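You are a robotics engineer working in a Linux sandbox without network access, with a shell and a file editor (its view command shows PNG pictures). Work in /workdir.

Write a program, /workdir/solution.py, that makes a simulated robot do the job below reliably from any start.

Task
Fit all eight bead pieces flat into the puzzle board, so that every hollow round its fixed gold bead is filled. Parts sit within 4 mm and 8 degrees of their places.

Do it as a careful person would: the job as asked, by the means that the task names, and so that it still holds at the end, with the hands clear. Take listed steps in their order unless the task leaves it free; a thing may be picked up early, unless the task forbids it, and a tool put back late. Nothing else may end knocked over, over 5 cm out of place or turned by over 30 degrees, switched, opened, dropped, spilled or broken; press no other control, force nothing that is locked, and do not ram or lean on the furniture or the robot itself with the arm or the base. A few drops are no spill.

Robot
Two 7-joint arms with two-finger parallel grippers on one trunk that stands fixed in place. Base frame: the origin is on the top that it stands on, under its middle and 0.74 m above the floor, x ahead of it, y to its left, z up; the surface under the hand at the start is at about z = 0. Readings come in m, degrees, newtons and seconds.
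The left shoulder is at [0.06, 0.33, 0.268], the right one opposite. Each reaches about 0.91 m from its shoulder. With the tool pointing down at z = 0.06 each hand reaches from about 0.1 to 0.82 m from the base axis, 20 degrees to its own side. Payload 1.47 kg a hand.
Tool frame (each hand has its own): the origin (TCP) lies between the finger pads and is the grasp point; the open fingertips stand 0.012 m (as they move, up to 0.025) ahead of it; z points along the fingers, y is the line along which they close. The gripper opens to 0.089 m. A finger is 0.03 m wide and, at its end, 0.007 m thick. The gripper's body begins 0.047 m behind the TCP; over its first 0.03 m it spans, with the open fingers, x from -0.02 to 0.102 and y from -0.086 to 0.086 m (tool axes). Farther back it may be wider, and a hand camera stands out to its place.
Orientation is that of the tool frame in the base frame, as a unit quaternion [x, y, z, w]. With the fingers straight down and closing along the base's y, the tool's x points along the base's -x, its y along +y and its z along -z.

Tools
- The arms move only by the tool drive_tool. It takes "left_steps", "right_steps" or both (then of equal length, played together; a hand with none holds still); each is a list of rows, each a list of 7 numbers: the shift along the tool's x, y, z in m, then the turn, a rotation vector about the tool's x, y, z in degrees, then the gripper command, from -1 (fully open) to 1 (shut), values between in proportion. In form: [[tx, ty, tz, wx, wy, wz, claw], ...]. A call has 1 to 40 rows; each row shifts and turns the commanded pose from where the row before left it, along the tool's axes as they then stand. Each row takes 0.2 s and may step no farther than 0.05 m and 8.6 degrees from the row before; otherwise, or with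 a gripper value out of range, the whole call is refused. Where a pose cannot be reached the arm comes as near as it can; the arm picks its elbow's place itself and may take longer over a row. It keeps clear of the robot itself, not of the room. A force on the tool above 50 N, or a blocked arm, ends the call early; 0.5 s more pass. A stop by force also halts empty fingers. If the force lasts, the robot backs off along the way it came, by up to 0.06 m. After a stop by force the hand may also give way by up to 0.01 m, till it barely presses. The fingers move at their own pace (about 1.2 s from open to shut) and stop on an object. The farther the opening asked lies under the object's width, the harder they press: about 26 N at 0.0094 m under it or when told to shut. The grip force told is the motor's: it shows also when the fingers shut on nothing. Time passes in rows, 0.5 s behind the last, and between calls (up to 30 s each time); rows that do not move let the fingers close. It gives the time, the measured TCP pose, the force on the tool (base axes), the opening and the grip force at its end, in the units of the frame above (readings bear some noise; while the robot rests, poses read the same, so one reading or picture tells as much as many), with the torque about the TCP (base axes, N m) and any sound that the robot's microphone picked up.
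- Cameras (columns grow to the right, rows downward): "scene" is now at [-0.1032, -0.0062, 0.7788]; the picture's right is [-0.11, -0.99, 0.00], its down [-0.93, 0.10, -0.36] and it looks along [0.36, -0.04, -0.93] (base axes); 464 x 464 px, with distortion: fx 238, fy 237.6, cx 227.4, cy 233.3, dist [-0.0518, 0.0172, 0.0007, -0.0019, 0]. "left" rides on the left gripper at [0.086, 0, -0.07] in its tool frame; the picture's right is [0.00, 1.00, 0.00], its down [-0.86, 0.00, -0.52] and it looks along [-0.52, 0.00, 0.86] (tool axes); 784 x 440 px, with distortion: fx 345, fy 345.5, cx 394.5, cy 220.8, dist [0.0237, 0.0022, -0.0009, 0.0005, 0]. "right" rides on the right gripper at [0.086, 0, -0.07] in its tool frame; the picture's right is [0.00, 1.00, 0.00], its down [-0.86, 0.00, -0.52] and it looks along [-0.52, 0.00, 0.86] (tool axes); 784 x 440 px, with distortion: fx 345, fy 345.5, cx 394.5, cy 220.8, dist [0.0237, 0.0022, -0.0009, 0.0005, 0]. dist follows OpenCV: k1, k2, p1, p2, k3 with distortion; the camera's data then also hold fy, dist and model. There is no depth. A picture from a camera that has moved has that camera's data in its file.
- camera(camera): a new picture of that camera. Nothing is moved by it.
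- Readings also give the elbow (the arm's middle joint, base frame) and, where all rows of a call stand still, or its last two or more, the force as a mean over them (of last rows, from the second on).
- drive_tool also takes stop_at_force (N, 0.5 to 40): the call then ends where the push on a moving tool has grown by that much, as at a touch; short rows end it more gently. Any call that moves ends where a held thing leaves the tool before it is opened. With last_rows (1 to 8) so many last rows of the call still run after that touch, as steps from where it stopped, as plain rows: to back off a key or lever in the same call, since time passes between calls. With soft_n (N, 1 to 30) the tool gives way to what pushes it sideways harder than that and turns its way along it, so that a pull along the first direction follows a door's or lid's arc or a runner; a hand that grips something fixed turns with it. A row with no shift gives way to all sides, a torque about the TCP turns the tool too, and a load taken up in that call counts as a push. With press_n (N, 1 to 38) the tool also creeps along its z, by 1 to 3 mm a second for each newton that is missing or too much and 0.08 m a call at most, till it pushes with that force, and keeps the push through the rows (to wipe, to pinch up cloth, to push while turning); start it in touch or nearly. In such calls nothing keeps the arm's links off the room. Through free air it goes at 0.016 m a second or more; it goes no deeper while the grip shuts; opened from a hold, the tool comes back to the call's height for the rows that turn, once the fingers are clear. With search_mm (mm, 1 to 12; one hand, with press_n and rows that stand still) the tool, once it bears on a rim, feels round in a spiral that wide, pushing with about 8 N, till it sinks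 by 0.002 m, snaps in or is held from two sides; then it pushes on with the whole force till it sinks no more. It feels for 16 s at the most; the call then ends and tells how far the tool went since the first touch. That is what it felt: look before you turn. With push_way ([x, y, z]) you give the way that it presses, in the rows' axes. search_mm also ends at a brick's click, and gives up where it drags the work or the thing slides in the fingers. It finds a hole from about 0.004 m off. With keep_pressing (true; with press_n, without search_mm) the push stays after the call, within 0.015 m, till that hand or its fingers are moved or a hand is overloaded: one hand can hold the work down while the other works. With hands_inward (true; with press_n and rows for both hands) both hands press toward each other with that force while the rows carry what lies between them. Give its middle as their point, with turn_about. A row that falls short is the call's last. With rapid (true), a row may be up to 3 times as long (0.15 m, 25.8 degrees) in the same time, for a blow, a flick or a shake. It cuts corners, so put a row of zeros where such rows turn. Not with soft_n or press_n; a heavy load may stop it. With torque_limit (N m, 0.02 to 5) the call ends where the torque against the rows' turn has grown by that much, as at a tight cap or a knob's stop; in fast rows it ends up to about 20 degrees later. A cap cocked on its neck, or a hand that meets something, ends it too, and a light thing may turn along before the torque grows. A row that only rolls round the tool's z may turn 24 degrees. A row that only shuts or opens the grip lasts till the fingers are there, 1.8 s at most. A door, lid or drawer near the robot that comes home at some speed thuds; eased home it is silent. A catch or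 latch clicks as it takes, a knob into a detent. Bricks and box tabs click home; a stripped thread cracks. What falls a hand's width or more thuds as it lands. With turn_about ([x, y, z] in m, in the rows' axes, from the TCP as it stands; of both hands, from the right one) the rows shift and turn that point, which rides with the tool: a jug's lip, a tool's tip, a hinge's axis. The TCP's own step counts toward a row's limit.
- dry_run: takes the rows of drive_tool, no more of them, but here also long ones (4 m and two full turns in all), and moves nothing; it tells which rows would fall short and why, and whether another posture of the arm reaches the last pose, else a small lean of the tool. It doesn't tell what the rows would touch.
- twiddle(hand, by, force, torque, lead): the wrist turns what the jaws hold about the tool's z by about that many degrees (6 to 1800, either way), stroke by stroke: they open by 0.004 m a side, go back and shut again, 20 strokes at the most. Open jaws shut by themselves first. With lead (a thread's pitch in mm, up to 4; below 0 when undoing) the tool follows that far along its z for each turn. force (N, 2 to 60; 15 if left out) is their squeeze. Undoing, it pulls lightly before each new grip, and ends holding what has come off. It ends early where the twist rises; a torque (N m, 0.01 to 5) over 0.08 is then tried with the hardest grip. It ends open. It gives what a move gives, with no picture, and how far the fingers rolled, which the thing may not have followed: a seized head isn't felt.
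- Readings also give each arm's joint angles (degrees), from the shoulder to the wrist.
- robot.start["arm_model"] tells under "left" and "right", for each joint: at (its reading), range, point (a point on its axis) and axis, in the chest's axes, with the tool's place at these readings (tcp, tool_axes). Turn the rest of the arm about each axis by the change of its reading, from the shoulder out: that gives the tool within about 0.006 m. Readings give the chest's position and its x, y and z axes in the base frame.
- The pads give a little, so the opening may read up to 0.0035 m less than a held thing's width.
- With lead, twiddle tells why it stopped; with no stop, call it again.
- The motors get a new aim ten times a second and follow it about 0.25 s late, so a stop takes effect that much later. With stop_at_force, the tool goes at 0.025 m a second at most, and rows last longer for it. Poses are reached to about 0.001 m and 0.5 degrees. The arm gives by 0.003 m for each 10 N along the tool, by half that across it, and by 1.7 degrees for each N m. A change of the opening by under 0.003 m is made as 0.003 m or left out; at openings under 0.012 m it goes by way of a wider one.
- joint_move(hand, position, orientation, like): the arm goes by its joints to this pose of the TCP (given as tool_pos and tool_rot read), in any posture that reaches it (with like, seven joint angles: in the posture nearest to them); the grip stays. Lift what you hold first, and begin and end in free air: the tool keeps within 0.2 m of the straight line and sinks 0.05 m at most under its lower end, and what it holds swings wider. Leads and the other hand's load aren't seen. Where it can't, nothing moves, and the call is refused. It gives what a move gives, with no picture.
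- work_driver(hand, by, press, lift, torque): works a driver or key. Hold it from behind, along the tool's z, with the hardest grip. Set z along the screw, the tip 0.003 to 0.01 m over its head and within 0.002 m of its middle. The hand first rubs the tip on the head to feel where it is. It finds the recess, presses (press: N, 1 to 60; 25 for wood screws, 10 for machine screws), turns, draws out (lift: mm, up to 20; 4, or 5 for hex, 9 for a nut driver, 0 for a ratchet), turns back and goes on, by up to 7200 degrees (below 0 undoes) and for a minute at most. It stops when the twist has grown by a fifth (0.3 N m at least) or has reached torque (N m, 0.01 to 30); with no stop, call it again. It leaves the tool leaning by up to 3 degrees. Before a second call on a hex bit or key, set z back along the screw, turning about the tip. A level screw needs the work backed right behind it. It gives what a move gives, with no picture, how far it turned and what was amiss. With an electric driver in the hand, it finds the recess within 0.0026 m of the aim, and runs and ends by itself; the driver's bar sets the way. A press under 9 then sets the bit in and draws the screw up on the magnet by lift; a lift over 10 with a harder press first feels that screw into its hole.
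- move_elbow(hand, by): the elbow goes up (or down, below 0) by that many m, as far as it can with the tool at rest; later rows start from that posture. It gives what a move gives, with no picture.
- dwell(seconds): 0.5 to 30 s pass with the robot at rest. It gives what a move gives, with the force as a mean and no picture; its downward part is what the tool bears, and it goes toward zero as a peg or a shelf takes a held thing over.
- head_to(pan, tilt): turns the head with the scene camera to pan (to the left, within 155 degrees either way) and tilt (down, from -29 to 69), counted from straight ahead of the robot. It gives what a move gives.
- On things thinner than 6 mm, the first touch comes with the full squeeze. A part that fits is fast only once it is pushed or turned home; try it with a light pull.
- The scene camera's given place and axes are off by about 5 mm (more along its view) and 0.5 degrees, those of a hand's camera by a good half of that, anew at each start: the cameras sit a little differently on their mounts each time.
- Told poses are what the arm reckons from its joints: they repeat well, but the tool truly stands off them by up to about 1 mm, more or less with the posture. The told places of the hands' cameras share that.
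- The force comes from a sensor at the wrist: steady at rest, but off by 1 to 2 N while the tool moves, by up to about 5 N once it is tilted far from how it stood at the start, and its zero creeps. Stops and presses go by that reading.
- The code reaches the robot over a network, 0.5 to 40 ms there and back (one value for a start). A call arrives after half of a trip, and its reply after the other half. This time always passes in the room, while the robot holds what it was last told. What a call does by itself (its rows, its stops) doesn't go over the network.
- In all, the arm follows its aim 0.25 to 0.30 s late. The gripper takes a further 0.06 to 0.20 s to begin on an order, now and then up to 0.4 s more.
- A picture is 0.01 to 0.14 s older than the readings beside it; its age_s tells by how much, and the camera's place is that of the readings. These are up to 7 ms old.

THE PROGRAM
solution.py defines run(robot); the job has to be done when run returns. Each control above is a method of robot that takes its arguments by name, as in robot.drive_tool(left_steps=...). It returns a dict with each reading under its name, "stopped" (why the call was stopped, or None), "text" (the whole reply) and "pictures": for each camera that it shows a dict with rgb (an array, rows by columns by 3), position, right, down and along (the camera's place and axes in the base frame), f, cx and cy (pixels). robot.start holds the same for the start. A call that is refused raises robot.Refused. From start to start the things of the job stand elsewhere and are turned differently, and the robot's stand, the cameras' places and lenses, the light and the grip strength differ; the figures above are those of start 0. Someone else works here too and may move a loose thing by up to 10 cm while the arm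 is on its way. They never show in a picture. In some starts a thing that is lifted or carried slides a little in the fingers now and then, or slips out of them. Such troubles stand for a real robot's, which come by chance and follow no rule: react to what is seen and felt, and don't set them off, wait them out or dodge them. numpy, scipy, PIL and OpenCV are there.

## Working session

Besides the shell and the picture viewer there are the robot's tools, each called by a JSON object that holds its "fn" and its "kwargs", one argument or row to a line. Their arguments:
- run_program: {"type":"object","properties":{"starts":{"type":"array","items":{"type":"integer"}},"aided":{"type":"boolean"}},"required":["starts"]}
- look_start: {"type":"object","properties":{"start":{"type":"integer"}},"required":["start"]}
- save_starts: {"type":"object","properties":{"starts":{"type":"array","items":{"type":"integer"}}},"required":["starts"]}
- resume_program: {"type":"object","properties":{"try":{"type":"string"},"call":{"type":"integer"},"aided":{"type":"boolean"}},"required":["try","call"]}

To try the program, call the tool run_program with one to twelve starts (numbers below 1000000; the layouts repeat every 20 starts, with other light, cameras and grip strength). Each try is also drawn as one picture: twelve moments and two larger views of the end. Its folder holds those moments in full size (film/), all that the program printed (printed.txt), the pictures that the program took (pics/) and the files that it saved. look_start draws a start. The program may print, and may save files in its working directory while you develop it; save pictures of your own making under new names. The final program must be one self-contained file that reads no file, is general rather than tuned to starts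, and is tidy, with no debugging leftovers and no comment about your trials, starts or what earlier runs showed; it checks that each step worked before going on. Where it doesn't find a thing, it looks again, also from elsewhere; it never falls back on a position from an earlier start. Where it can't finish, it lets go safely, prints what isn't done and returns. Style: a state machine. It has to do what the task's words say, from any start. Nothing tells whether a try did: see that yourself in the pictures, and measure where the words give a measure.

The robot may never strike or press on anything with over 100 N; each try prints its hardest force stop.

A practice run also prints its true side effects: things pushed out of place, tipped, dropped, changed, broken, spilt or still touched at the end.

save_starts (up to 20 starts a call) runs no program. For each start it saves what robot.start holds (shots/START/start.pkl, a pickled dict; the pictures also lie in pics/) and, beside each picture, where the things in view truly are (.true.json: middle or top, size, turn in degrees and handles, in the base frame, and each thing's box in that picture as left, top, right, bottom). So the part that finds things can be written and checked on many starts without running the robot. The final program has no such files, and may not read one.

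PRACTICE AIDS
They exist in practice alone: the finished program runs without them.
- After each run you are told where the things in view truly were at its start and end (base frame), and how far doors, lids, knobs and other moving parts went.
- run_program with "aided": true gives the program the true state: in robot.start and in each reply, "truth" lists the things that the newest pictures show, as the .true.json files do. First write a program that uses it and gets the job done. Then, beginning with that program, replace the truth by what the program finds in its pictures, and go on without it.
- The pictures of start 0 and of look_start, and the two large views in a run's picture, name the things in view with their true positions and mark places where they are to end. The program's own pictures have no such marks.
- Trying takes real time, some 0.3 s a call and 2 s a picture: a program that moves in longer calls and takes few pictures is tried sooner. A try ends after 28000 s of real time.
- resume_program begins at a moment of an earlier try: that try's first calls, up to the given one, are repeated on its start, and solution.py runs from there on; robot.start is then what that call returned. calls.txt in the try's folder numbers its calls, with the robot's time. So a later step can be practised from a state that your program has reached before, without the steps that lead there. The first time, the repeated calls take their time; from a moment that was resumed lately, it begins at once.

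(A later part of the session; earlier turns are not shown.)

```bash
cd /workdir; ls; ls dev; wc -l dev/p*.py; cat dev/build.sh; cat dev/p1_head.py dev/p2_kin.py
```

```text
dev
pics
runs
shots
solution.py
start0
viz
a1.py
a2.py
a3.py
a4.py
a5.py
base.py
build.sh
cam.py
data.py
dbg.py
dl.py
e1.py
e2.py
e3.py
e4.py
e5.py
e6.py
k0.py
k1.py
k2.py
k3.py
lib.py
old
p1_head.py
p2_kin.py
p3_puzzle.py
p4_plan.py
p5_vision.py
p6_rig.py
p7_job.py
t1.py
t2.py
t3.py
t4.py
t5.py
t6.py
t7.py
v1.py
v10.py
v2.py
v3.py
v4.py
v5.py
v6.py
v7.py
v8.py
v9.py
  114 dev/p1_head.py
  125 dev/p2_kin.py
  122 dev/p3_puzzle.py
  137 dev/p4_plan.py
  321 dev/p5_vision.py
  132 dev/p6_rig.py
  480 dev/p7_job.py
 1431 total
#!/bin/bash
# usage: build.sh [extra dev files...]
cd /workdir/dev; cat p1_head.py p2_kin.py p3_puzzle.py p4_plan.py p5_vision.py p6_rig.py p7_job.py "$@" > /tmp/sol.py && python -c "import ast;ast.parse(open('/tmp/sol.py').read())" && cp /tmp/sol.py /workdir/solution.py; wc -l /workdir/solution.py
"""Fit the eight bead pieces into the puzzle board.

Lengths are in metres and angles in degrees, in the robot's base frame unless said otherwise.
"""
import itertools
from collections import Counter
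from dataclasses import dataclass, replace
from enum import Enum, auto
from functools import lru_cache

import cv2
import numpy as np
from scipy.spatial.transform import Rotation

# ---------------------------------------------------------------- the puzzle

PITCH = 0.0205          # from one hollow to the next
RADIUS = 0.010          # of a bead
CELLS = 6               # hollows along a side of the board
BOARD_HALF = 0.0715     # from the board's middle to the outside of its wall
WALL = 0.010            # the wall's thickness
WALL_TOP = 0.022
CONE_TOP = 0.0165       # the cones that stand between the hollows
SEAT = 0.020            # height of a bead's middle in its hollow

SHAPES = {
    "red": ((0, 2), (1, 2), (2, 2), (0, 1), (0, 0)),
    "orange": ((0, 1), (1, 1), (2, 1), (2, 0)),
    "blue": ((1, 2), (1, 1), (2, 1), (1, 0), (0, 0)),
    "green": ((0, 2), (1, 2), (1, 1), (2, 1), (2, 0)),
    "white": ((1, 0), (0, 1), (1, 1), (2, 1), (1, 2)),
    "purple": ((0, 1), (0, 0), (1, 0)),
    "pink": ((0, 1), (1, 1), (1, 0), (2, 0)),
    "black": ((0, 0), (0, 1), (1, 0), (1, 1)),
}
HANDED = ("orange", "blue", "pink")     # the shapes that differ from their mirror images

# ---------------------------------------------------------------- the robot

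HANDS = ("left", "right")
SIDE = {"left": 1, "right": -1}
FULL_GAP = 0.0888
FINGER_HALF_WIDTH = 0.015
GRIP_DEPTH = 0.0035     # how far the fingertips reach below the beads' middles
UP = np.array([0.0, 0.0, 1.0])


def wrap(angle):
    return (angle + 180.0) % 360.0 - 180.0


def turn(axis, angle):
    c, s = np.cos(np.radians(angle)), np.sin(np.radians(angle))
    if axis == "x":
        return np.array([[1.0, 0, 0], [0, c, -s], [0, s, c]])
    if axis == "y":
        return np.array([[c, 0, s], [0, 1.0, 0], [-s, 0, c]])
    return np.array([[c, -s, 0], [s, c, 0], [0, 0, 1.0]])


class Pose:
    """A rigid frame: its axes as columns, and its origin."""

    def __init__(self, axes=np.eye(3), origin=(0.0, 0.0, 0.0)):
        self.axes, self.origin = np.array(axes, float), np.array(origin, float)

    def __matmul__(self, other):
        if isinstance(other, Pose):
            return Pose(self.axes @ other.axes, self @ other.origin)
        return np.asarray(other) @ self.axes.T + self.origin

    def inverse(self):
        return Pose(self.axes.T, -self.axes.T @ self.origin)

    def moved(self, shift, rotvec=(0.0, 0.0, 0.0)):
        """Shifted, and turned about its origin, along the axes of the frame it is given in."""
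        return Pose(Rotation.from_rotvec(rotvec, degrees=True).as_matrix() @ self.axes, self.origin + shift)

    def at_height(self, z):
        return Pose(self.axes, (*self.origin[:2], z))

    def apart(self, other):
        """The level distance to another frame."""
        return np.linalg.norm((self.origin - other.origin)[:2])

    def angle_to(self, other):
        return np.degrees(Rotation.from_matrix(self.axes.T @ other.axes).magnitude())

    def levelled(self):
        """With a slight tilt taken out."""
        return self.moved(0, np.degrees(np.cross(self.axes[:, 2], UP)) * np.sign(self.axes[2, 2]))

    @property
    def yaw(self):
        return np.degrees(np.arctan2(-self.axes[0, 1], self.axes[1, 1]))

    @property
    def tilt(self):
        return np.degrees(np.arccos(min(1.0, abs(self.axes[2, 2]))))


def flat(x, y, z, yaw):
    return Pose(turn("z", yaw), (x, y, z))


def pointing_down(x, y, z, yaw):
    return Pose(turn("z", yaw) @ np.diag([-1.0, 1.0, -1.0]), (x, y, z))


def tip_lead(gap):
    """How far the fingertips stand ahead of the TCP: the fingers swing on links."""
    return np.sqrt(0.055 ** 2 - (gap / 2 - 0.0095) ** 2) - 0.030


# ---------------------------------------------------------------- arm geometry

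LINKS = np.array([(0, 0, 0), (0, 0, 0), (0, 0, 0.293), (0.0525, 0, 0), (-0.0776, 0, 0.3425), (0, 0, 0),
                  (-0.076, 0, 0.097), (0, 0, 0.1498)])
JOINT_LOW = np.array([-150, -110, -170, 5, -80, 10, -160])
JOINT_HIGH = np.array([150, 110, 170, 175, 80, 170, 160])

# The left arm's outline as capsules: link (7 is the tool), two ends, radius. The right is its mirror image.
ARM_CAPSULES = (
    (0, (0, 0, -0.25), (0, 0, -0.07), 0.052), (0, (0, -0.07, 0), (0, 0.045, 0), 0.056),
    (1, (0, -0.075, 0), (0, -0.06, 0.14), 0.054), (1, (0, 0, 0.12), (0, 0, 0.22), 0.055),
    (2, (0.0525, -0.05, 0), (0.0525, 0.05, 0), 0.058), (2, (0, 0, -0.08), (0, -0.05, 0), 0.055),
    (3, (0, 0, 0), (-0.0776, 0, 0.09), 0.058), (3, (-0.0776, 0, 0.09), (-0.0776, 0, 0.24), 0.048),
    (4, (0, -0.03, -0.09), (0, -0.03, 0), 0.05), (5, (0, 0, 0), (-0.076, 0, 0), 0.052),
    (7, (0, 0, -0.24), (0, 0, -0.155), 0.045),
    (7, (0, -0.017, -0.135), (0, 0.017, -0.135), 0.039), (7, (0, -0.025, -0.10), (0, 0.025, -0.10), 0.032),
    (7, (0, -0.032, -0.07), (0, 0.032, -0.07), 0.025), (7, (0.09, 0, -0.075), (0.03, 0, -0.13), 0.024),
)
MAST_CAPSULES = (((0, 0, 0), (0, 0, 0.04), 0.056), ((-0.11, 0.01, 0.098), (0.062, 0.01, 0.098), 0.018),
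                 ((-0.11, -0.01, 0.098), (0.062, -0.01, 0.098), 0.018),
                 ((-0.01, 0, 0.11), (-0.16, 0, 0.70), 0.03), ((-0.15, 0, 0.75), (-0.13, 0, 0.80), 0.09))


def spheres(start, end, radius):
    count = 2 + int(np.linalg.norm(np.subtract(end, start)) / (0.7 * radius))
    return np.c_[np.linspace(start, end, count), np.full(count, radius)]


MAST = np.vstack([spheres(*capsule) for capsule in MAST_CAPSULES])
ARM = [np.vstack([spheres(*c[1:]) for c in ARM_CAPSULES if c[0] == link] or [np.zeros((0, 4))])
       for link in range(8)]


def shoulder(hand):
    return np.array([0.06, 0.33 * SIDE[hand], 0.268])


def link_frames(hand, joints):
    """The frames of the seven links and of the tool."""
    frame, frames = Pose(origin=shoulder(hand)), []
    for k, angle in enumerate(joints):
        frame = frame @ Pose(turn("y", angle) if k % 2 else turn("z", -SIDE[hand] * angle), LINKS[k])
        frames.append(frame)
    return frames + [frame @ Pose(turn("z", 180), LINKS[7])]


def posture(hand, tool):
    """Joint angles that give this tool pose with the elbow up, or None where there are none in range."""
    along = tool.axes[:, 2]
    flange = tool @ (0, 0, -LINKS[6, 2] - LINKS[7, 2]) - shoulder(hand)
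    upper, fore = LINKS[2] + LINKS[3], LINKS[4]
    a, b = np.linalg.norm(upper), np.linalg.norm(fore)
    lean_a, lean_b = np.arctan2(upper[0], upper[2]), np.arctan2(fore[0], fore[2])
    forearm, wrist = np.eye(3), None
    heading = flange * (1, 1, 0)
    for _ in range(12):
        offset = heading - (heading @ along) * along
        before, wrist = wrist, flange + LINKS[6, 0] * offset / np.linalg.norm(offset)
        c = np.linalg.norm(wrist)
        if not abs(a - b) < c < a + b - 0.004:
            return None
        azimuth = np.degrees(np.arctan2(wrist[1], wrist[0]))
        q2 = np.degrees(np.arccos(wrist[2] / c) - lean_a - np.arccos((a * a + c * c - b * b) / (2 * a * c)))
        q4 = np.degrees(lean_a - lean_b + np.arccos((c * c - a * a - b * b) / (2 * a * b)))
        forearm = turn("z", azimuth) @ turn("y", q2 + q4)
        heading = forearm[:, 2]
        if before is not None and np.linalg.norm(wrist - before) < 2e-4:
            break
    else:
        return None
    rest = forearm.T @ tool.axes @ turn("z", 180)
    q5, q6, q7 = np.degrees([np.arctan2(rest[1, 2], rest[0, 2]), np.arccos(min(1.0, rest[2, 2])),
                             np.arctan2(rest[2, 1], -rest[2, 0])])
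    joints = np.array([-SIDE[hand] * azimuth, q2, 0, q4, -SIDE[hand] * q5, q6, -SIDE[hand] * q7])
    return joints if ((JOINT_LOW <= joints) & (joints <= JOINT_HIGH)).all() else None


def outline(hand, joints, gap):
    """Spheres (middle, radius) that cover the arm, link by link."""
    fingers = [spheres((0, s * (gap / 2 + 0.003), 0.008), (0, s * (0.045 + 0.3 * gap), -0.055), 0.017)
               for s in (-1, 1)]
    parts = ARM[:7] + [np.vstack([ARM[7], *fingers])]
    return [np.c_[frame @ (part[:, :3] * (1, SIDE[hand], 1)), part[:, 3]]
            for frame, part in zip(link_frames(hand, joints), parts)]


def distance(first, second):
    between = np.linalg.norm(first[:, None, :3] - second[None, :, :3], axis=2)
    return (between - first[:, 3:] - second[:, 3]).min()


def clearance(hand, joints, gap, others):
    """The least distance from the arm to the mast, to the spheres `others` and to its own foot."""
    parts = outline(hand, joints, gap)
    return min(distance(np.vstack(parts[1:]), np.vstack([MAST, others])),
               distance(np.vstack(parts[5:]), np.vstack(parts[:2])))


def parked(azimuth, roll=90.0):
    """The posture of an idle arm: high, folded and turned outward by `azimuth`."""
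    return np.array([-azimuth, -12, 0, 62, 0, 130, roll])


def sweep(hand, start, goal, step=0.035):
    """Tool poses from start to goal that go round the arm's foot and keep the wrist off its stop."""
    foot = shoulder(hand)

    def polar(tool):
        dx, dy = (tool.origin - foot)[:2]
        azimuth = np.degrees(np.arctan2(dy, dx))
        middle = azimuth + 180
        lean = Rotation.from_matrix(pointing_down(0, 0, 0, tool.yaw).axes.T @ tool.axes).as_rotvec(degrees=True)
        return np.r_[np.hypot(dx, dy), azimuth, tool.origin[2], middle + wrap(tool.yaw - middle), lean]

    a, b = polar(start), polar(goal)
    change = b - a
    length = np.linalg.norm([change[0], max(a[0], b[0]) * np.radians(change[1]), change[2]])
    count = max(1, int(np.ceil(max(length / step, np.linalg.norm(change[3:]) / 7.5))))
    poses = []
    for reach, azimuth, z, yaw, *lean in np.linspace(a, b, count + 1)[1:]:
        x, y, _ = foot + turn("z", azimuth) @ (reach, 0, 0)
        poses.append(pointing_down(x, y, z, yaw) @ Pose().moved(0, lean))
    return poses
```

```bash
cd /workdir; cat dev/p3_puzzle.py dev/p4_plan.py
```

```text
# ---------------------------------------------------------------- tiling and grasps

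def cell_xy(cells):
    """Where hollows lie in the board's frame."""
    return (np.asarray(cells, float) - (CELLS - 1) / 2) * PITCH


def beads_of(name):
    """The middles of a piece's beads in its own frame, whose origin is their mean."""
    cells = np.array(SHAPES[name], float)
    return np.c_[(cells - cells.mean(axis=0)) * PITCH, np.zeros(len(cells))]


def turned_cells(name, quarters):
    cells = SHAPES[name]
    for _ in range(quarters):
        cells = [(-y, x) for x, y in cells]
    x0, y0 = min(cells)
    return frozenset((x - x0, y - y0) for x, y in cells)


def symmetries(name):
    """The turns about the upright that leave a piece as it was."""
    return [90 * k for k in range(4) if turned_cells(name, k) == turned_cells(name, 0)]


def aligned(name, pose, former):
    """Of the poses that mean the same for a piece, the one that is turned most like the former."""
    return min((pose @ flat(0, 0, 0, spin) for spin in symmetries(name)), key=former.angle_to)


def solve_tiling(free, names):
    """Each piece's pose in the board's frame such that they cover the free hollows, or None."""
    if not names:
        return {}
    x0, y0 = min(free)
    for name in names:
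        for quarters in range(4 // len(symmetries(name))):
            cells = {(x0 + x, y0 + y) for x, y in turned_cells(name, quarters)}
            rest = solve_tiling(free - cells, [n for n in names if n != name]) if cells <= free else None
            if rest is not None:
                return {name: flat(*cell_xy(list(cells)).mean(axis=0), SEAT, 90 * quarters), **rest}
    return None


@dataclass(frozen=True)
class Grasp:
    tool: Pose          # in the piece's frame
    width: float
    flaw: float         # 0 for the best hold


def pinch(beads, tool):
    """Where each finger stops as it closes on these beads, and which of them it meets."""
    local = tool.inverse() @ beads
    beside = np.maximum(np.abs(local[:, 0]) - FINGER_HALF_WIDTH, 0)
    beyond = np.hypot(beside, np.maximum(local[:, 2], 0))
    bulge = np.sqrt(np.maximum(RADIUS ** 2 - beyond ** 2, 0))
    reach = np.where(beyond < RADIUS, np.outer((-1, 1), local[:, 1]) + bulge, -1.0)
    return reach.max(axis=1) * (-1, 1), reach > reach.max(axis=1, keepdims=True) - 1e-4


def grasp_at(beads, across, lean):
    """Fingers that close along y about x = across, or None where that is no safe hold.

    Leaning fingers take the beads at `across` with their lower corner.
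    """
    corner = np.sign(lean) * (FINGER_HALF_WIDTH - 0.006)
    tips = Pose(pointing_down(0, 0, 0, 0).axes @ turn("y", -lean), (across, 0, 0))
    tips = tips @ Pose(origin=(-corner, 0, GRIP_DEPTH))
    (low, high), (on_low, on_high) = pinch(beads, tips)
    if not 0 < high - low < 0.07:
        return None
    first, second, touched = beads[on_low, 0], beads[on_high, 0], beads[on_low | on_high, 0]
    overlap = min(first.max(), second.max()) - max(first.min(), second.min())
    drift = max(np.abs(pinch(beads, tips.moved((off, 0, 0)))[0] - (low, high)).max() for off in (-0.0025, 0.0025))
    if overlap < -1e-4 or drift > 3e-4 or abs(touched.max() + touched.min() - 2 * across) > 1e-3:
        return None
    if np.ptp(touched) < 1e-3:
        flaw = 1.0 + 200 * abs(across)
    elif np.ptp(touched) > 1.2 * PITCH:
        flaw = 1.0
    else:
        flaw = 0.0 if overlap > 1e-3 else 0.5
    tool = tips @ Pose(origin=(0, (low + high) / 2, -tip_lead(high - low)))
    return Grasp(tool, high - low, flaw + abs(lean) / 8)


@lru_cache(maxsize=None)
def grasps_of(name):
    """The ways to pinch a piece from above that still hold when the hand is a little off."""
    grasps = []
    for yaw, lean in itertools.product(range(0, 360, 45), (0, -18, 18, -33, 33)):
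        beads = beads_of(name) @ turn("z", yaw)
        for across in sorted({round((a + b) / 2, 5) for a in beads[:, 0] for b in beads[:, 0]}):
            grasp = grasp_at(beads, across, lean)
            if grasp:
                grasps.append(Grasp(flat(0, 0, 0, yaw) @ grasp.tool, grasp.width, grasp.flaw))
    return sorted(grasps, key=lambda grasp: grasp.flaw)


@lru_cache(maxsize=None)
def underside(inner, outer):
    """Points of the tool's frame that may come down on something while the fingers are between two openings."""
    fingers = [(x, side * y, tip_lead(inner) - back)
               for back, thickness in ((0.0, 0.007), (0.009, 0.009), (0.018, 0.016), (0.03, 0.017))
               for x in np.linspace(-FINGER_HALF_WIDTH, FINGER_HALF_WIDTH, 9)
               for y in np.linspace(inner / 2, outer / 2 + thickness, 5) for side in (-1, 1)]
    camera = [(x, y, -0.042) for x in np.linspace(0.06, 0.105, 6) for y in np.linspace(-0.025, 0.025, 6)]
    return np.array(fingers + camera)


def held_off(tool, inner, outer, beads, board):
    """How far above this pose the hand comes to rest on beads, on the board or on the table."""
    points = tool @ underside(inner, outer)
    depth = RADIUS ** 2 - np.sum((points[:, None, :2] - beads[:, :2]) ** 2, axis=2)
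    on_beads = np.where(depth > 0, beads[:, 2] + np.sqrt(np.abs(depth)), 0).max(axis=1)
    out = np.abs(board.inverse() @ points)[:, :2].max(axis=1)
    on_board = np.select([out < BOARD_HALF - WALL - 0.002, out < BOARD_HALF + 0.002], [CONE_TOP, WALL_TOP], 0)
    return max(0.0, (np.maximum(on_beads, on_board) - points[:, 2]).max())


# ---------------------------------------------------------------- planning

CARRY_HEIGHT = 0.060        # of a carried piece's middle
APPROACH_HEIGHT = 0.13      # of the TCP between two moves
GRIP_PLAYS = (0.018, 0.008)     # how much wider than the piece the fingers come down: with room, and without
RELEASE_PLAY = 0.006        # and how much wider they let it go
HIGHEST_DROP = 0.017        # above its seat, from which a piece is let go
PARKINGS = (30, 70, 110, 145)
GOOD_GRASP = 1.1
TIGHT, ROOMY = 0.008, 0.05  # the least clearance of the arm, and one that is ample


def other(hand):
    return HANDS[1 - HANDS.index(hand)]


def release_drop(grasp, seat, beads, board):
    """How far above its seat a piece is when the fingers come to rest on the board or on these beads."""
    return held_off(seat @ grasp.tool, grasp.width, grasp.width + RELEASE_PLAY, beads, board)


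def best_order(seats, gold):
    """The order of the pieces that lets the fingers take each of them deepest into the board."""
    beads = {name: np.vstack([gold, seat @ beads_of(name)]) for name, seat in seats.items()}
    options = {name: [(grasp.flaw, release_drop(grasp, seat, gold[None], Pose()),
                       {n: release_drop(grasp, seat, beads[n], Pose()) for n in seats})
                      for grasp in grasps_of(name) if grasp.flaw < GOOD_GRASP] for name, seat in seats.items()}

    @lru_cache(maxsize=None)
    def finish(placed):
        ways = []
        for name in sorted(seats.keys() - placed):
            cost = min(flaw + 250 * max([drop] + [drops[n] for n in placed]) for flaw, drop, drops in options[name])
            later, order = finish(placed | {name})
            ways.append((round(cost + later, 6), (name,) + order))
        return min(ways, default=(0.0, ()))

    return list(finish(frozenset())[1])


def free_spots(beads, board, near):
    """Places on the table with room for a piece and the fingers, those that suit both hands first."""
    spots = [flat(x, y, RADIUS, 0) for x in np.arange(0.2, 0.58, 0.02) for y in np.arange(-0.3, 0.31, 0.02)]
    spots = [spot for spot in spots if np.linalg.norm((beads - spot.origin)[:, :2], axis=1).min() > 0.065
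             and np.abs(board.inverse() @ spot.origin)[:2].max() > BOARD_HALF + 0.06]
    chosen = []
    for spot in sorted(spots, key=lambda spot: spot.apart(flat(0.38, 0, 0, 0)) + 0.5 * spot.apart(near)):
        if all(spot.apart(former) > 0.09 for former in chosen):
            chosen.append(spot)
    return chosen[:5]


@dataclass
class Look:
    """One hand looking down at a spot, with the wrist rolled in one way or in several."""
    hand: str
    name: str
    spot: Pose
    rolls: tuple
    cost: float = 0.0
    height: float = APPROACH_HEIGHT
    parking: float = None
    opening = FULL_GAP

    @property
    def key(self):
        return self.name, self.hand, self.rolls

    def route(self):
        dx, dy, _ = self.spot.origin - shoulder(self.hand)
        yaw = np.degrees(np.arctan2(dy, dx)) + 180
        return [pointing_down(*self.spot.origin[:2], self.height, yaw + roll) @ Pose(origin=(0.02, 0, 0))
                for roll in self.rolls]


@dataclass
class Move:
    """One hand taking one piece from `source` to `goal`."""
    hand: str
    name: str
    grasp: Grasp
    opening: float
    source: Pose
    goal: Pose
    cost: float
    spin: float = None      # which of the piece's symmetric turns goes into the board; None for a move on the table
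    parking: float = None

    @property
    def key(self):
        return self.name, self.hand, id(self.grasp), self.spin

    def lifted(self, piece):
        lowest = (piece @ beads_of(self.name))[:, 2].min()
        return (piece @ self.grasp.tool).moved((CARRY_HEIGHT - lowest) * UP)

    def route(self):
        up, over = self.lifted(self.source), self.lifted(self.goal)
        return [up.at_height(APPROACH_HEIGHT), self.source @ self.grasp.tool, up, *sweep(self.hand, up, over),
                self.goal @ self.grasp.tool, over.at_height(APPROACH_HEIGHT)]


@lru_cache(maxsize=None)
def parked_outline(hand, azimuth):
    return np.vstack(outline(hand, parked(azimuth), FULL_GAP))


def rate(errand, parkings):
    """Choose the idle arm's parking for a look or a move, and add to its cost what tight clearances are worth."""
    hand, postures = errand.hand, []
    for tool in errand.route():
        postures.append(posture(hand, tool))
        if postures[-1] is None:
            return np.inf
    own = min(clearance(hand, joints, errand.opening, MAST) for joints in postures)
    swept = np.vstack([part for joints in postures for part in outline(hand, joints, errand.opening)[3:]])
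    rooms = [min(ROOMY, distance(swept, parked_outline(other(hand), azimuth))) for azimuth in parkings]
    errand.parking = parkings[int(np.argmax(rooms))]
    room = min(own, max(rooms))
    strain = max(0.0, max(abs(joints[6]) for joints in postures) - 135) / 50
    stretch = max(0.0, 60 - min(joints[3] for joints in postures)) / 30
    return errand.cost + 60 * (ROOMY - room) + strain + stretch if room > TIGHT else np.inf


def cheapest(errands, parking, spare=PARKINGS):
    """The cheapest feasible one of these looks or moves, given where the arms are parked and may be parked."""
    best, least = None, np.inf
    for errand in sorted(errands, key=lambda errand: errand.cost):
        if errand.cost >= least:
            break
        first = parking[other(errand.hand)] or PARKINGS[0]
        cost = rate(errand, [first] + [azimuth for azimuth in spare if azimuth != first])
        if cost < least:
            best, least = errand, cost
    return best
```

```bash
cd /workdir; cat dev/p5_vision.py
```

```text
# ---------------------------------------------------------------- seeing

BOARD = "board"
# Hue, its spread, and the saturations between which a colour begins to count, once the table is made grey.
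COLOURS = {"red": (-2, 9, 0.3, 0.6), "orange": (20, 8, 0.4, 0.65), "green": (103, 25, 0.3, 0.55),
           "blue": (222, 18, 0.3, 0.55), "purple": (268, 20, 0.25, 0.5), "pink": (336, 12, 0.25, 0.5),
           "gold": (42, 14, 0.65, 0.85), BOARD: (33, 12, 0.12, 0.27)}
TABLE = (np.array([-0.06, -0.58]), np.array([0.74, 0.58]))      # the corners of the ground that is searched
GRID = 0.002
NO_BEADS = np.zeros((0, 3))
SURE, LIKELY, FAINT = 0.75, 0.6, 0.35       # shares of an outline that lie on edges

# How far a fit may stray from its first guess: in x, y, z and in turns about them.
LYING = (0.02, 0.02, 0.0007, 0.3, 0.3, 20)
LEVEL = (0.02, 0.02, 0.02, 0.3, 0.3, 20)
FREE = (0.02, 0.02, 0.02, 30, 30, 30)
HELD = (0.003, 0.003, 0.001, 3, 3, 3)
SEATED = (0.001, 0.001, 0.0004, 0.7, 0.7, 2)


def ramp(value, low, high):
    return np.clip((value - low) / (high - low), 0, 1)


def likeness(name, rgb):
    """How much these colours, in units of the table's grey, look like the thing: from 0 to 1."""
    hsv = cv2.cvtColor(np.float32(rgb).reshape(1, -1, 3), cv2.COLOR_RGB2HSV)[0]
    hue, saturation, value = hsv.T.reshape(3, *rgb.shape[:-1])
    if name == "black":
        return ramp(value, 0.65, 0.4) * ramp(saturation * value, 0.2, 0.1)
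    if name == "white":
        return ramp(value, 0.15, 0.3) * ramp(saturation, 0.3, 0.15)
    middle, spread, low, high = COLOURS[name]
    return ramp(np.abs(wrap(hue - middle)), 1.4 * spread, 0.7 * spread) * ramp(saturation, low, high)


def ground(low, high, z, step):
    x, y = (np.arange(a, b, step) for a, b in zip(low, high))
    return np.stack(np.meshgrid(x, y, [z], indexing="ij"), axis=-1)[:, :, 0]


def around(pose, reach):
    return pose.origin[:2] - reach, pose.origin[:2] + reach


class View:
    """A picture in units of the table's grey, with the camera that took it."""

    def __init__(self, picture, offset=(0.0, 0.0, 0.0), tool=None, gap=None):
        self.camera = Pose(np.transpose([picture[axis] for axis in ("right", "down", "along")]),
                           np.add(picture["position"], offset))
        self.focus, self.middle = np.array([picture["f"], picture["fy"]]), np.array([picture["cx"], picture["cy"]])
        self.distortion = picture["dist"]
        self.rgb = np.float32(picture["rgb"]) + 1
        self.clear = np.pad(np.ones(np.subtract(self.rgb.shape[:2], 6), np.float32), 3)
        self.shaded = tool is not None and gap < FULL_GAP - 0.01     # fingers that hold a piece darken its beads
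        if tool is not None:
            self.rgb = cv2.GaussianBlur(self.rgb, (0, 0), 0.9)
            self.mask_fingers(tool, gap)
        points = ground((0.02, -0.5), (0.66, 0.5), 0.0, 0.008)
        colours = self.sample(self.rgb, points)[self.sees(points)]
        colours = colours[np.ptp(colours, axis=1) < 0.25 * colours.max(axis=1)]
        self.rgb /= np.median(colours if len(colours) > 20 else self.rgb.reshape(-1, 3), axis=0)

    def mask_fingers(self, tool, gap):
        sections = ((0.0, 0.0155, 0.0075), (0.018, 0.0155, 0.010), (0.018, 0.0155, 0.016), (0.036, 0.0155, 0.017),
                    (0.036, 0.012, 0.019), (0.05, 0.012, 0.031), (0.09, 0.012, 0.055))
        for side, pair in itertools.product((-1, 1), zip(sections, sections[1:])):
            corners = [(x, side * (gap / 2 + y), tip_lead(gap) - back)
                       for back, half_width, thickness in pair for x in (-half_width, half_width) for y in (0, thickness)]
            cv2.fillConvexPoly(self.clear, cv2.convexHull(np.int32(self.project(tool @ corners))), 0.0)

    def project(self, points):
        local = self.camera.inverse() @ points
        x, y = np.moveaxis(np.clip(local[..., :2] / np.maximum(local[..., 2:], 1e-3), -2, 2), -1, 0)
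        k1, k2, p1, p2, k3 = self.distortion
        r2 = np.minimum(x * x + y * y, 3.0)
        radial = 1 + r2 * (k1 + r2 * (k2 + r2 * k3))
        bent = np.stack([x * radial + 2 * p1 * x * y + p2 * (r2 + 2 * x * x),
                         y * radial + 2 * p2 * x * y + p1 * (r2 + 2 * y * y)], axis=-1)
        return bent * self.focus + self.middle

    def sample(self, image, points):
        """The image's values where these points, an array of rows by columns by 3, appear."""
        return cv2.remap(image, np.float32(self.project(points)), None, cv2.INTER_LINEAR,
                         borderMode=cv2.BORDER_REPLICATE)

    def sees(self, points):
        return self.sample(self.clear, points) > 0.99

    def rays(self, points):
        """The unit directions from the camera to these points, and how far they are."""
        reach = np.linalg.norm(points - self.camera.origin, axis=-1, keepdims=True)
        return (points - self.camera.origin) / reach, reach


def stencil(name):
    """Points of a thing's own frame that show its colour, and points round it that do not."""
    if name == BOARD:
        return [np.array([turn("z", 90 * k) @ (along, out, 0) for k in range(4) for along in (-0.06, -0.02, 0.02, 0.06)])
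                for out in (BOARD_HALF - WALL / 2, BOARD_HALF + 0.016)]
    cells = set(SHAPES[name])
    beside = {(x + dx, y + dy) for x, y in cells for dx, dy in ((1, 0), (0, 1), (-1, 0), (0, -1))} - cells
    return beads_of(name), np.c_[(sorted(beside) - np.mean(SHAPES[name], axis=0)) * PITCH, np.zeros(len(beside))]


def search(view, name, corners, z, count=1):
    """The likeliest level poses of a thing at height z between two corners, each with a score of up to 1."""
    inside, outside = stencil(name)
    margin = int(np.linalg.norm(outside, axis=1).max() / GRID) + 2
    points = ground(corners[0] - margin * GRID, corners[1] + margin * GRID, z, GRID)
    rgb, seen = view.sample(view.rgb, points), view.sees(points)
    rgb = rgb * 100 / cv2.medianBlur(np.uint8(np.clip(100 * np.where(seen, rgb.mean(axis=2), 1), 1, 255)), 45)[..., None]
    like = likeness(name, rgb) * (ramp(rgb.mean(axis=2), 1.05, 1.3) if name == "white" else 1)
    like = cv2.GaussianBlur(np.float32(np.where(seen, like, 0.2)), (0, 0), 0.003 / GRID)
    rows, columns = np.subtract(like.shape, 2 * margin)

    def at(offsets):
        return np.array([like[i:i + rows, j:j + columns] for i, j in margin + np.int32(np.round(offsets[:, :2] / GRID))])

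    yaws = range(0, 90, 3) if name == BOARD else range(0, 360 // len(symmetries(name)), 6)
    turns = [turn("z", yaw) @ turn("x", side) for side in ((0, 180) if name in HANDED else (0,)) for yaw in yaws]
    best, which = np.full((rows, columns), -1.0), np.zeros((rows, columns), int)
    for k, axes in enumerate(turns):
        within, without = at(inside @ axes.T), at(outside @ axes.T)
        score = (3 * (within.mean(axis=0) - without.mean(axis=0)) + within.min(axis=0) - without.max(axis=0)) / 4
        which[score > best] = k
        best = np.maximum(best, score)
    found = []
    for _ in range(count):
        i, j = np.unravel_index(best.argmax(), best.shape)
        found.append((best[i, j], Pose(turns[which[i, j]], points[i + margin, j + margin])))
        best[max(i - 20, 0):i + 21, max(j - 20, 0):j + 21] = -1
    return found


def covered(view, points, beads, margin, behind=False):
    """For each point and bead, whether the bead hides the point or, if asked, stands behind it."""
    rays, reach = view.rays(points)
    along = rays @ (beads - view.camera.origin).T
    across = np.sum((beads - view.camera.origin) ** 2, axis=1) - along ** 2
    return (across < (RADIUS + margin) ** 2) & (behind | (along < reach))


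def board_outline(view, pose):
    points, normals = [], []
    for quarter in range(4):
        side = pose @ flat(0, 0, 0, 90 * quarter)
        shows_face = (side.inverse() @ view.camera.origin)[1] > BOARD_HALF
        line = side @ [(along, BOARD_HALF, 0.0 if shows_face else WALL_TOP) for along in np.linspace(-0.068, 0.068, 35)]
        across = np.cross(side.axes[:, 0], view.rays(line)[0])
        points.append(line)
        normals.append(across / np.linalg.norm(across, axis=1, keepdims=True))
    return np.vstack(points), np.vstack(normals)


def beads_outline(view, beads):
    rays, reach = view.rays(beads)
    first = np.cross(rays, view.camera.axes[:, 1])
    first /= np.linalg.norm(first, axis=1, keepdims=True)
    angles, slant = np.radians(np.arange(0, 360, 9))[:, None, None], RADIUS / reach
    normals = (np.cos(angles) * first + np.sin(angles) * np.cross(rays, first)) * np.sqrt(1 - slant ** 2) - slant * rays
    points, normals = (beads + RADIUS * normals).reshape(-1, 3), normals.reshape(-1, 3)
    alone = covered(view, points, beads, 0.0012, behind=True).sum(axis=1) == 1
    return points[alone], normals[alone]


def silhouette(view, name, pose, others):
    """Points of a thing's outline that neither the fingers nor other beads hide, with their outward normals."""
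    points, normals = board_outline(view, pose) if name == BOARD else beads_outline(view, pose @ beads_of(name))
    keep = view.sees(points[:, None] + normals[:, None] * np.array([[-0.001], [0.001]])).all(axis=1)
    keep &= ~covered(view, points, others, 0.001).any(axis=1)
    return points[keep], normals[keep]


def edges(view, name, points, normals, window):
    """Places along each normal at which the thing's edge may show, and the contrast there; 0 where there is none."""
    rays, reach = view.rays(points)
    pixel = reach.mean() / view.focus[0]
    steps = np.arange(-int(2 * window / pixel) - 8, int(2 * window / pixel) + 9) * pixel / 2
    lines = points[:, None] + normals[:, None] * steps[:, None]
    rgb = sum(view.sample(view.rgb, lines + aside * np.cross(normals, rays)[:, None]) for aside in (-7e-4, 0, 7e-4)) / 3
    inner, outer = rgb[:, 4:-8], rgb[:, 8:-4]
    if name == BOARD:
        change = 3 * np.maximum((inner - outer) @ (1, 0, -1), 0)
        fitting = likeness(name, rgb[:, :-12]) * (1 - likeness(name, rgb[:, 12:]))
    else:
        change = np.linalg.norm(inner - outer, axis=2)
        fitting = 0.15 + 0.85 * likeness(name, rgb[:, :-12])
    contrast = (fitting * change / (0.15 + (inner + outer).mean(axis=2) / 2))[:, 1:-1]
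    before, middle, after = change[:, :-2], change[:, 1:-1], change[:, 2:]
    peaks = (after - before) / np.maximum(4 * middle - 2 * before - 2 * after, 1e-6)
    return steps[7:-7] + np.clip(peaks, -0.5, 0.5) * pixel / 2, contrast * ((middle >= before) & (middle > after))


def colour_shares(view, name, middles, others):
    """For each bead, the share of its visible face that has the named colour; NaN where little of it is visible."""
    face = ground((-0.006, -0.006), (0.0061, 0.0061), 0.0, 0.002).reshape(-1, 3) @ view.camera.axes.T
    points = middles[:, None] + face
    visible = view.sees(points) & ~covered(view, points, others, 0.001).any(axis=2)
    shares = (likeness(name, view.sample(view.rgb, points)) * visible).sum(axis=1) / np.maximum(visible.sum(axis=1), 1)
    return np.where(visible.mean(axis=1) > 0.3, shares, np.nan)


def support(view, name, pose, others):
    """The share of a thing's visible outline that lies on plain edges.

    The board counts by its worse axis, and a piece only as far as all its beads have its colour.
    """
    points, normals = silhouette(view, name, pose, others)
    if len(points) < 12:
        return 0.0
    places, contrast = edges(view, name, points, normals, 0.003)
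    near = 0.002 if name == BOARD else 0.0005       # the board's shaded face shows as a second edge
    on_outline = (contrast * ramp(np.abs(places), 1.8 * near, near)).max(axis=1)
    shown = ramp(on_outline / (contrast.max(axis=1) + 0.03), 0.4, 0.7)
    if name == BOARD:
        along_x = np.abs(normals @ pose.axes[:, 0]) < 0.01
        return min(shown[part].sum() / max(part.sum(), 8) for part in (along_x, ~along_x))
    worst = np.nanmin([1.0, *colour_shares(view, name, pose @ beads_of(name), others)])
    return shown.mean() * (1.0 if view.shaded else ramp(worst, 0.1, 0.35))


@dataclass
class Fit:
    pose: Pose
    support: float


def fit(view, name, guess, slack, others=NO_BEADS):
    """Move a thing's outline onto the edges in the picture."""
    pose, stiffness = guess, (0.001 / np.r_[slack, 0.0003]) ** 2
    for window in (0.005, 0.004, 0.003, 0.002, 0.001, 0.001):
        points, normals = silhouette(view, name, pose, others)
        if len(points) < 12:
            return Fit(guess, 0.0)
        places, contrast = edges(view, name, points, normals, window)
        plain = contrast / (contrast + 0.15)
        chosen = np.arange(len(points)), np.argmax(plain * np.exp(-(places / (1.3 * window)) ** 2), axis=1)
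        # The seventh unknown is how far the blur makes the whole outline seem to swell.
        slopes = np.c_[normals, np.radians(np.cross(points - pose.origin, normals)), np.ones(len(points))]
        strayed = np.r_[pose.origin - guess.origin,
                        Rotation.from_matrix(pose.axes @ guess.axes.T).as_rotvec(degrees=True), 0]
        step = np.zeros(7)
        for scale in window * np.array([2, 1, 0.5, 0.3, 0.3]):
            weighted = slopes.T * plain[chosen] / (1 + ((places[chosen] - slopes @ step) / scale) ** 2) ** 2
            step = np.linalg.solve(weighted @ slopes + np.diag(stiffness), weighted @ places[chosen] - stiffness * strayed)
        pose = pose.moved(step[:3], step[3:6])
    return Fit(pose, support(view, name, pose, others))


def best_fit(view, name, guesses, slack, others=NO_BEADS):
    """The best of the fits that begin at these guesses; the first that is sure ends the trial."""
    best = None
    for guess in guesses:
        found = fit(view, name, guess, slack, others)
        best = found if best is None or found.support > best.support else best
        if best.support > SURE:
            break
    return best


def scattered(guess, shift, tilt, yaw, count=100):
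    changes = np.random.default_rng(0).uniform(-1, 1, (count, 6)) * (shift, shift, shift / 2, tilt, tilt, yaw)
    return [guess] + [guess.moved(change[:3], change[3:]) for change in changes]


def find_board(view, corners, slack, others=NO_BEADS):
    """The best fit of the board between two corners, but for quarter turns."""
    score, guess = search(view, BOARD, corners, WALL_TOP)[0]
    if score < 0.1:
        return Fit(guess, 0.0)
    return best_fit(view, BOARD, scattered(guess.at_height(0), 0.015, 0, 6, 40), slack, others)


def find_gold(view, board):
    """The hollow in which the gold bead plainly shows, or None."""
    cells = list(itertools.product(range(CELLS), repeat=2))
    middles = board @ np.c_[cell_xy(cells), np.full(len(cells), SEAT)]
    shares = np.nan_to_num(colour_shares(view, "gold", middles, NO_BEADS))
    second, first = np.sort(shares)[-2:]
    return cells[shares.argmax()] if first > 0.25 and first > 2 * second else None


def find_lying(view, name, corners):
    """The best fit of a piece that lies level at about the table's height."""
    found = Fit(None, 0.0)
    for score, guess in search(view, name, corners, RADIUS, 2):
        if score > 0.35 and found.support < SURE:
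            found = best_fit(view, name, scattered(guess, 0.007, 0, 45 if name == "black" else 15), LEVEL)
    return found


def find_on_table(view, name, corners):
    """The pose of a piece that lies flat on the table, or None."""
    found = find_lying(view, name, corners)
    if found.support < SURE or abs(found.pose.origin[2] - RADIUS) > 0.004:
        return None
    return fit(view, name, found.pose.at_height(RADIUS), LYING).pose.levelled()


def find_piece(view, name, corners, others):
    """The pose of a piece on the table or, it may be aslant, on the board or on other pieces; or None."""
    pose = find_on_table(view, name, corners)
    if pose is not None:
        return pose
    guesses = [guess for z in (0.015, 0.025, 0.035) for score, guess in search(view, name, corners, z, 2) if score > 0.05]
    if not guesses:
        return None
    trials = itertools.chain(*zip(*(scattered(guess, 0.008, 25, 25, 60) for guess in guesses)))
    found = best_fit(view, name, trials, FREE, others)
    return found.pose if found.support > LIKELY else None


def shows_seated(view, name, seat, others):
    """Whether a piece shows in its seat, and about as well there as raised or tilted."""
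    there = fit(view, name, seat, SEATED, others).support
    return there > 0.5 and all(fit(view, name, guess, FREE, others).support < there + 0.17
                               for guess in scattered(seat, 0.004, 15, 3, 8))
```

```bash
cd /workdir; cat dev/p6_rig.py
```

```text
# ---------------------------------------------------------------- driving the robot

class Rig:
    """The robot's controls in terms of poses, with its latest readings."""

    def __init__(self, robot):
        self.robot = robot
        self.reading = robot.start
        self.opening = {hand: FULL_GAP for hand in HANDS}
        self.parking = {hand: None for hand in HANDS}

    def tool(self, hand):
        return Pose(Rotation.from_quat(self.reading[hand + "_tool_rot"]).as_matrix(), self.reading[hand + "_tool_pos"])

    def joints(self, hand):
        return np.array(self.reading[hand + "_joint angles"])

    def gap(self, hand):
        return self.reading[hand + "_finger_gap"]

    def holds(self, hand):
        return self.opening[hand] == 0 and self.gap(hand) > RADIUS

    def picture(self, camera):
        return self.robot.camera(camera=camera)["pictures"][camera]

    def rows(self, hand, poses, opening):
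        claw = float(np.clip(1 - 2 * opening / FULL_GAP, -1, 1))
        steps = [a.inverse() @ b for a, b in zip([self.tool(hand)] + poses, poses)]
        return [[*step.origin.tolist(), *Rotation.from_matrix(step.axes).as_rotvec(degrees=True).tolist(), claw]
                for step in steps]

    def reaches(self, hand, poses, opening):
        """Whether the robot itself holds that it can follow these poses."""
        poses = poses if len(poses) <= 40 else poses[:3] + poses[3:-3:2] + poses[-3:]
        try:
            return "fall short" not in self.robot.dry_run(**{hand + "_steps": self.rows(hand, poses, opening)})["text"]
        except self.robot.Refused:
            return False

    def call(self, control, **arguments):
        """Work one of the controls that move an arm; False if it was refused or stopped."""
        try:
            self.reading = control(**arguments)
        except self.robot.Refused:
            return False
        return not self.reading["stopped"]

    def drive(self, hand, goal, opening=None, step=0.035, **options):
        """Move the tool to a pose; False if it was stopped on the way or fell short."""
        if opening is not None:
            self.opening[hand] = min(opening, FULL_GAP)
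        self.parking[hand] = None
        rows = self.rows(hand, sweep(hand, self.tool(hand), goal, step), self.opening[hand])
        for first in range(0, len(rows), 40):
            if not self.call(self.robot.drive_tool, **{hand + "_steps": rows[first:first + 40]}, **options):
                return False
        return np.linalg.norm(self.tool(hand).origin - goal.origin) < 0.004 and self.tool(hand).angle_to(goal) < 2

    def lower(self, hand, goal, step, force):
        """Move the tool gently down to a pose, or till it touches; how far above that pose it ends."""
        self.drive(hand, goal, step=step, stop_at_force=force)
        return self.tool(hand).origin[2] - goal.origin[2]

    def grip(self, hand, opening):
        self.opening[hand] = min(opening, FULL_GAP)
        row = self.rows(hand, [self.tool(hand)], self.opening[hand])[0]
        self.call(self.robot.drive_tool, **{hand + "_steps": [[0.0] * 6 + row[6:]]})

    def rise(self, hand, height):
        tool = self.tool(hand)
        return tool.origin[2] > height - 0.003 or self.drive(hand, tool.at_height(height))

    def withdraw(self, hand, opening, height=APPROACH_HEIGHT):
        """Let go, come straight up and open wide."""
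        self.grip(hand, opening)
        self.rise(hand, height)
        self.grip(hand, FULL_GAP)

    def room_on_way(self, hand, postures):
        """The least clearance of an arm that goes by its joints through these postures."""
        others = np.vstack(outline(other(hand), self.joints(other(hand)), FULL_GAP))
        room = ROOMY
        for start, end in zip([self.joints(hand)] + postures, postures):
            for joints in np.linspace(start, end, 14)[1:]:
                height = link_frames(hand, joints)[7].origin[2]
                room = min(room, clearance(hand, joints, self.opening[hand], others), height - 0.06)
        return room

    def travel(self, hand, joints):
        """Take an empty hand to a posture, by way of a roomy one where the straight way is tight."""
        self.rise(hand, APPROACH_HEIGHT)
        self.parking[hand] = None
        now = self.joints(hand)
        leave, arrive = (np.array([np.clip(q[0], -60, 45), -14, 0, 128, 0, 66, q[6]]) for q in (now, joints))
        ways = [[joints], [arrive, joints], [leave, joints], [leave, arrive, joints]]
        for way in sorted(ways, key=lambda way: 0.004 * len(way) - self.room_on_way(hand, way)):
            if all(self.joint_move(hand, stop) for stop in way):
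                return True
        return False

    def joint_move(self, hand, joints):
        goal = link_frames(hand, joints)[7]
        moved = self.call(self.robot.joint_move, hand=hand, position=goal.origin.tolist(), like=joints.tolist(),
                          orientation=Rotation.from_matrix(goal.axes).as_quat().tolist())
        return moved and np.linalg.norm(self.tool(hand).origin - goal.origin) < 0.01

    def park(self, hand, azimuth=PARKINGS[0]):
        if self.parking[hand] != azimuth:
            roll = float(np.clip(self.joints(hand)[6], -120, 120))
            if self.travel(hand, parked(azimuth, roll)):
                self.parking[hand] = azimuth
        return self.parking[hand] == azimuth

    def park_both(self):
        for hand in sorted(HANDS, key=lambda hand: self.parking[hand] is not None):
            self.park(hand)

    def make_way(self, hand, azimuth):
        """Park the other arm, having first moved this one off where it could be in the way."""
        if self.parking[other(hand)] == azimuth:
            return True
        if self.parking[other(hand)] is not None and self.parking[hand] is None:
            self.park(hand)
        return self.park(other(hand), azimuth)

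    def start(self, errand):
        """Take a hand to where a look or a move begins, with the other arm out of its way."""
        joints = posture(errand.hand, errand.route()[0])
        return self.make_way(errand.hand, errand.parking) and self.travel(errand.hand, joints)
```

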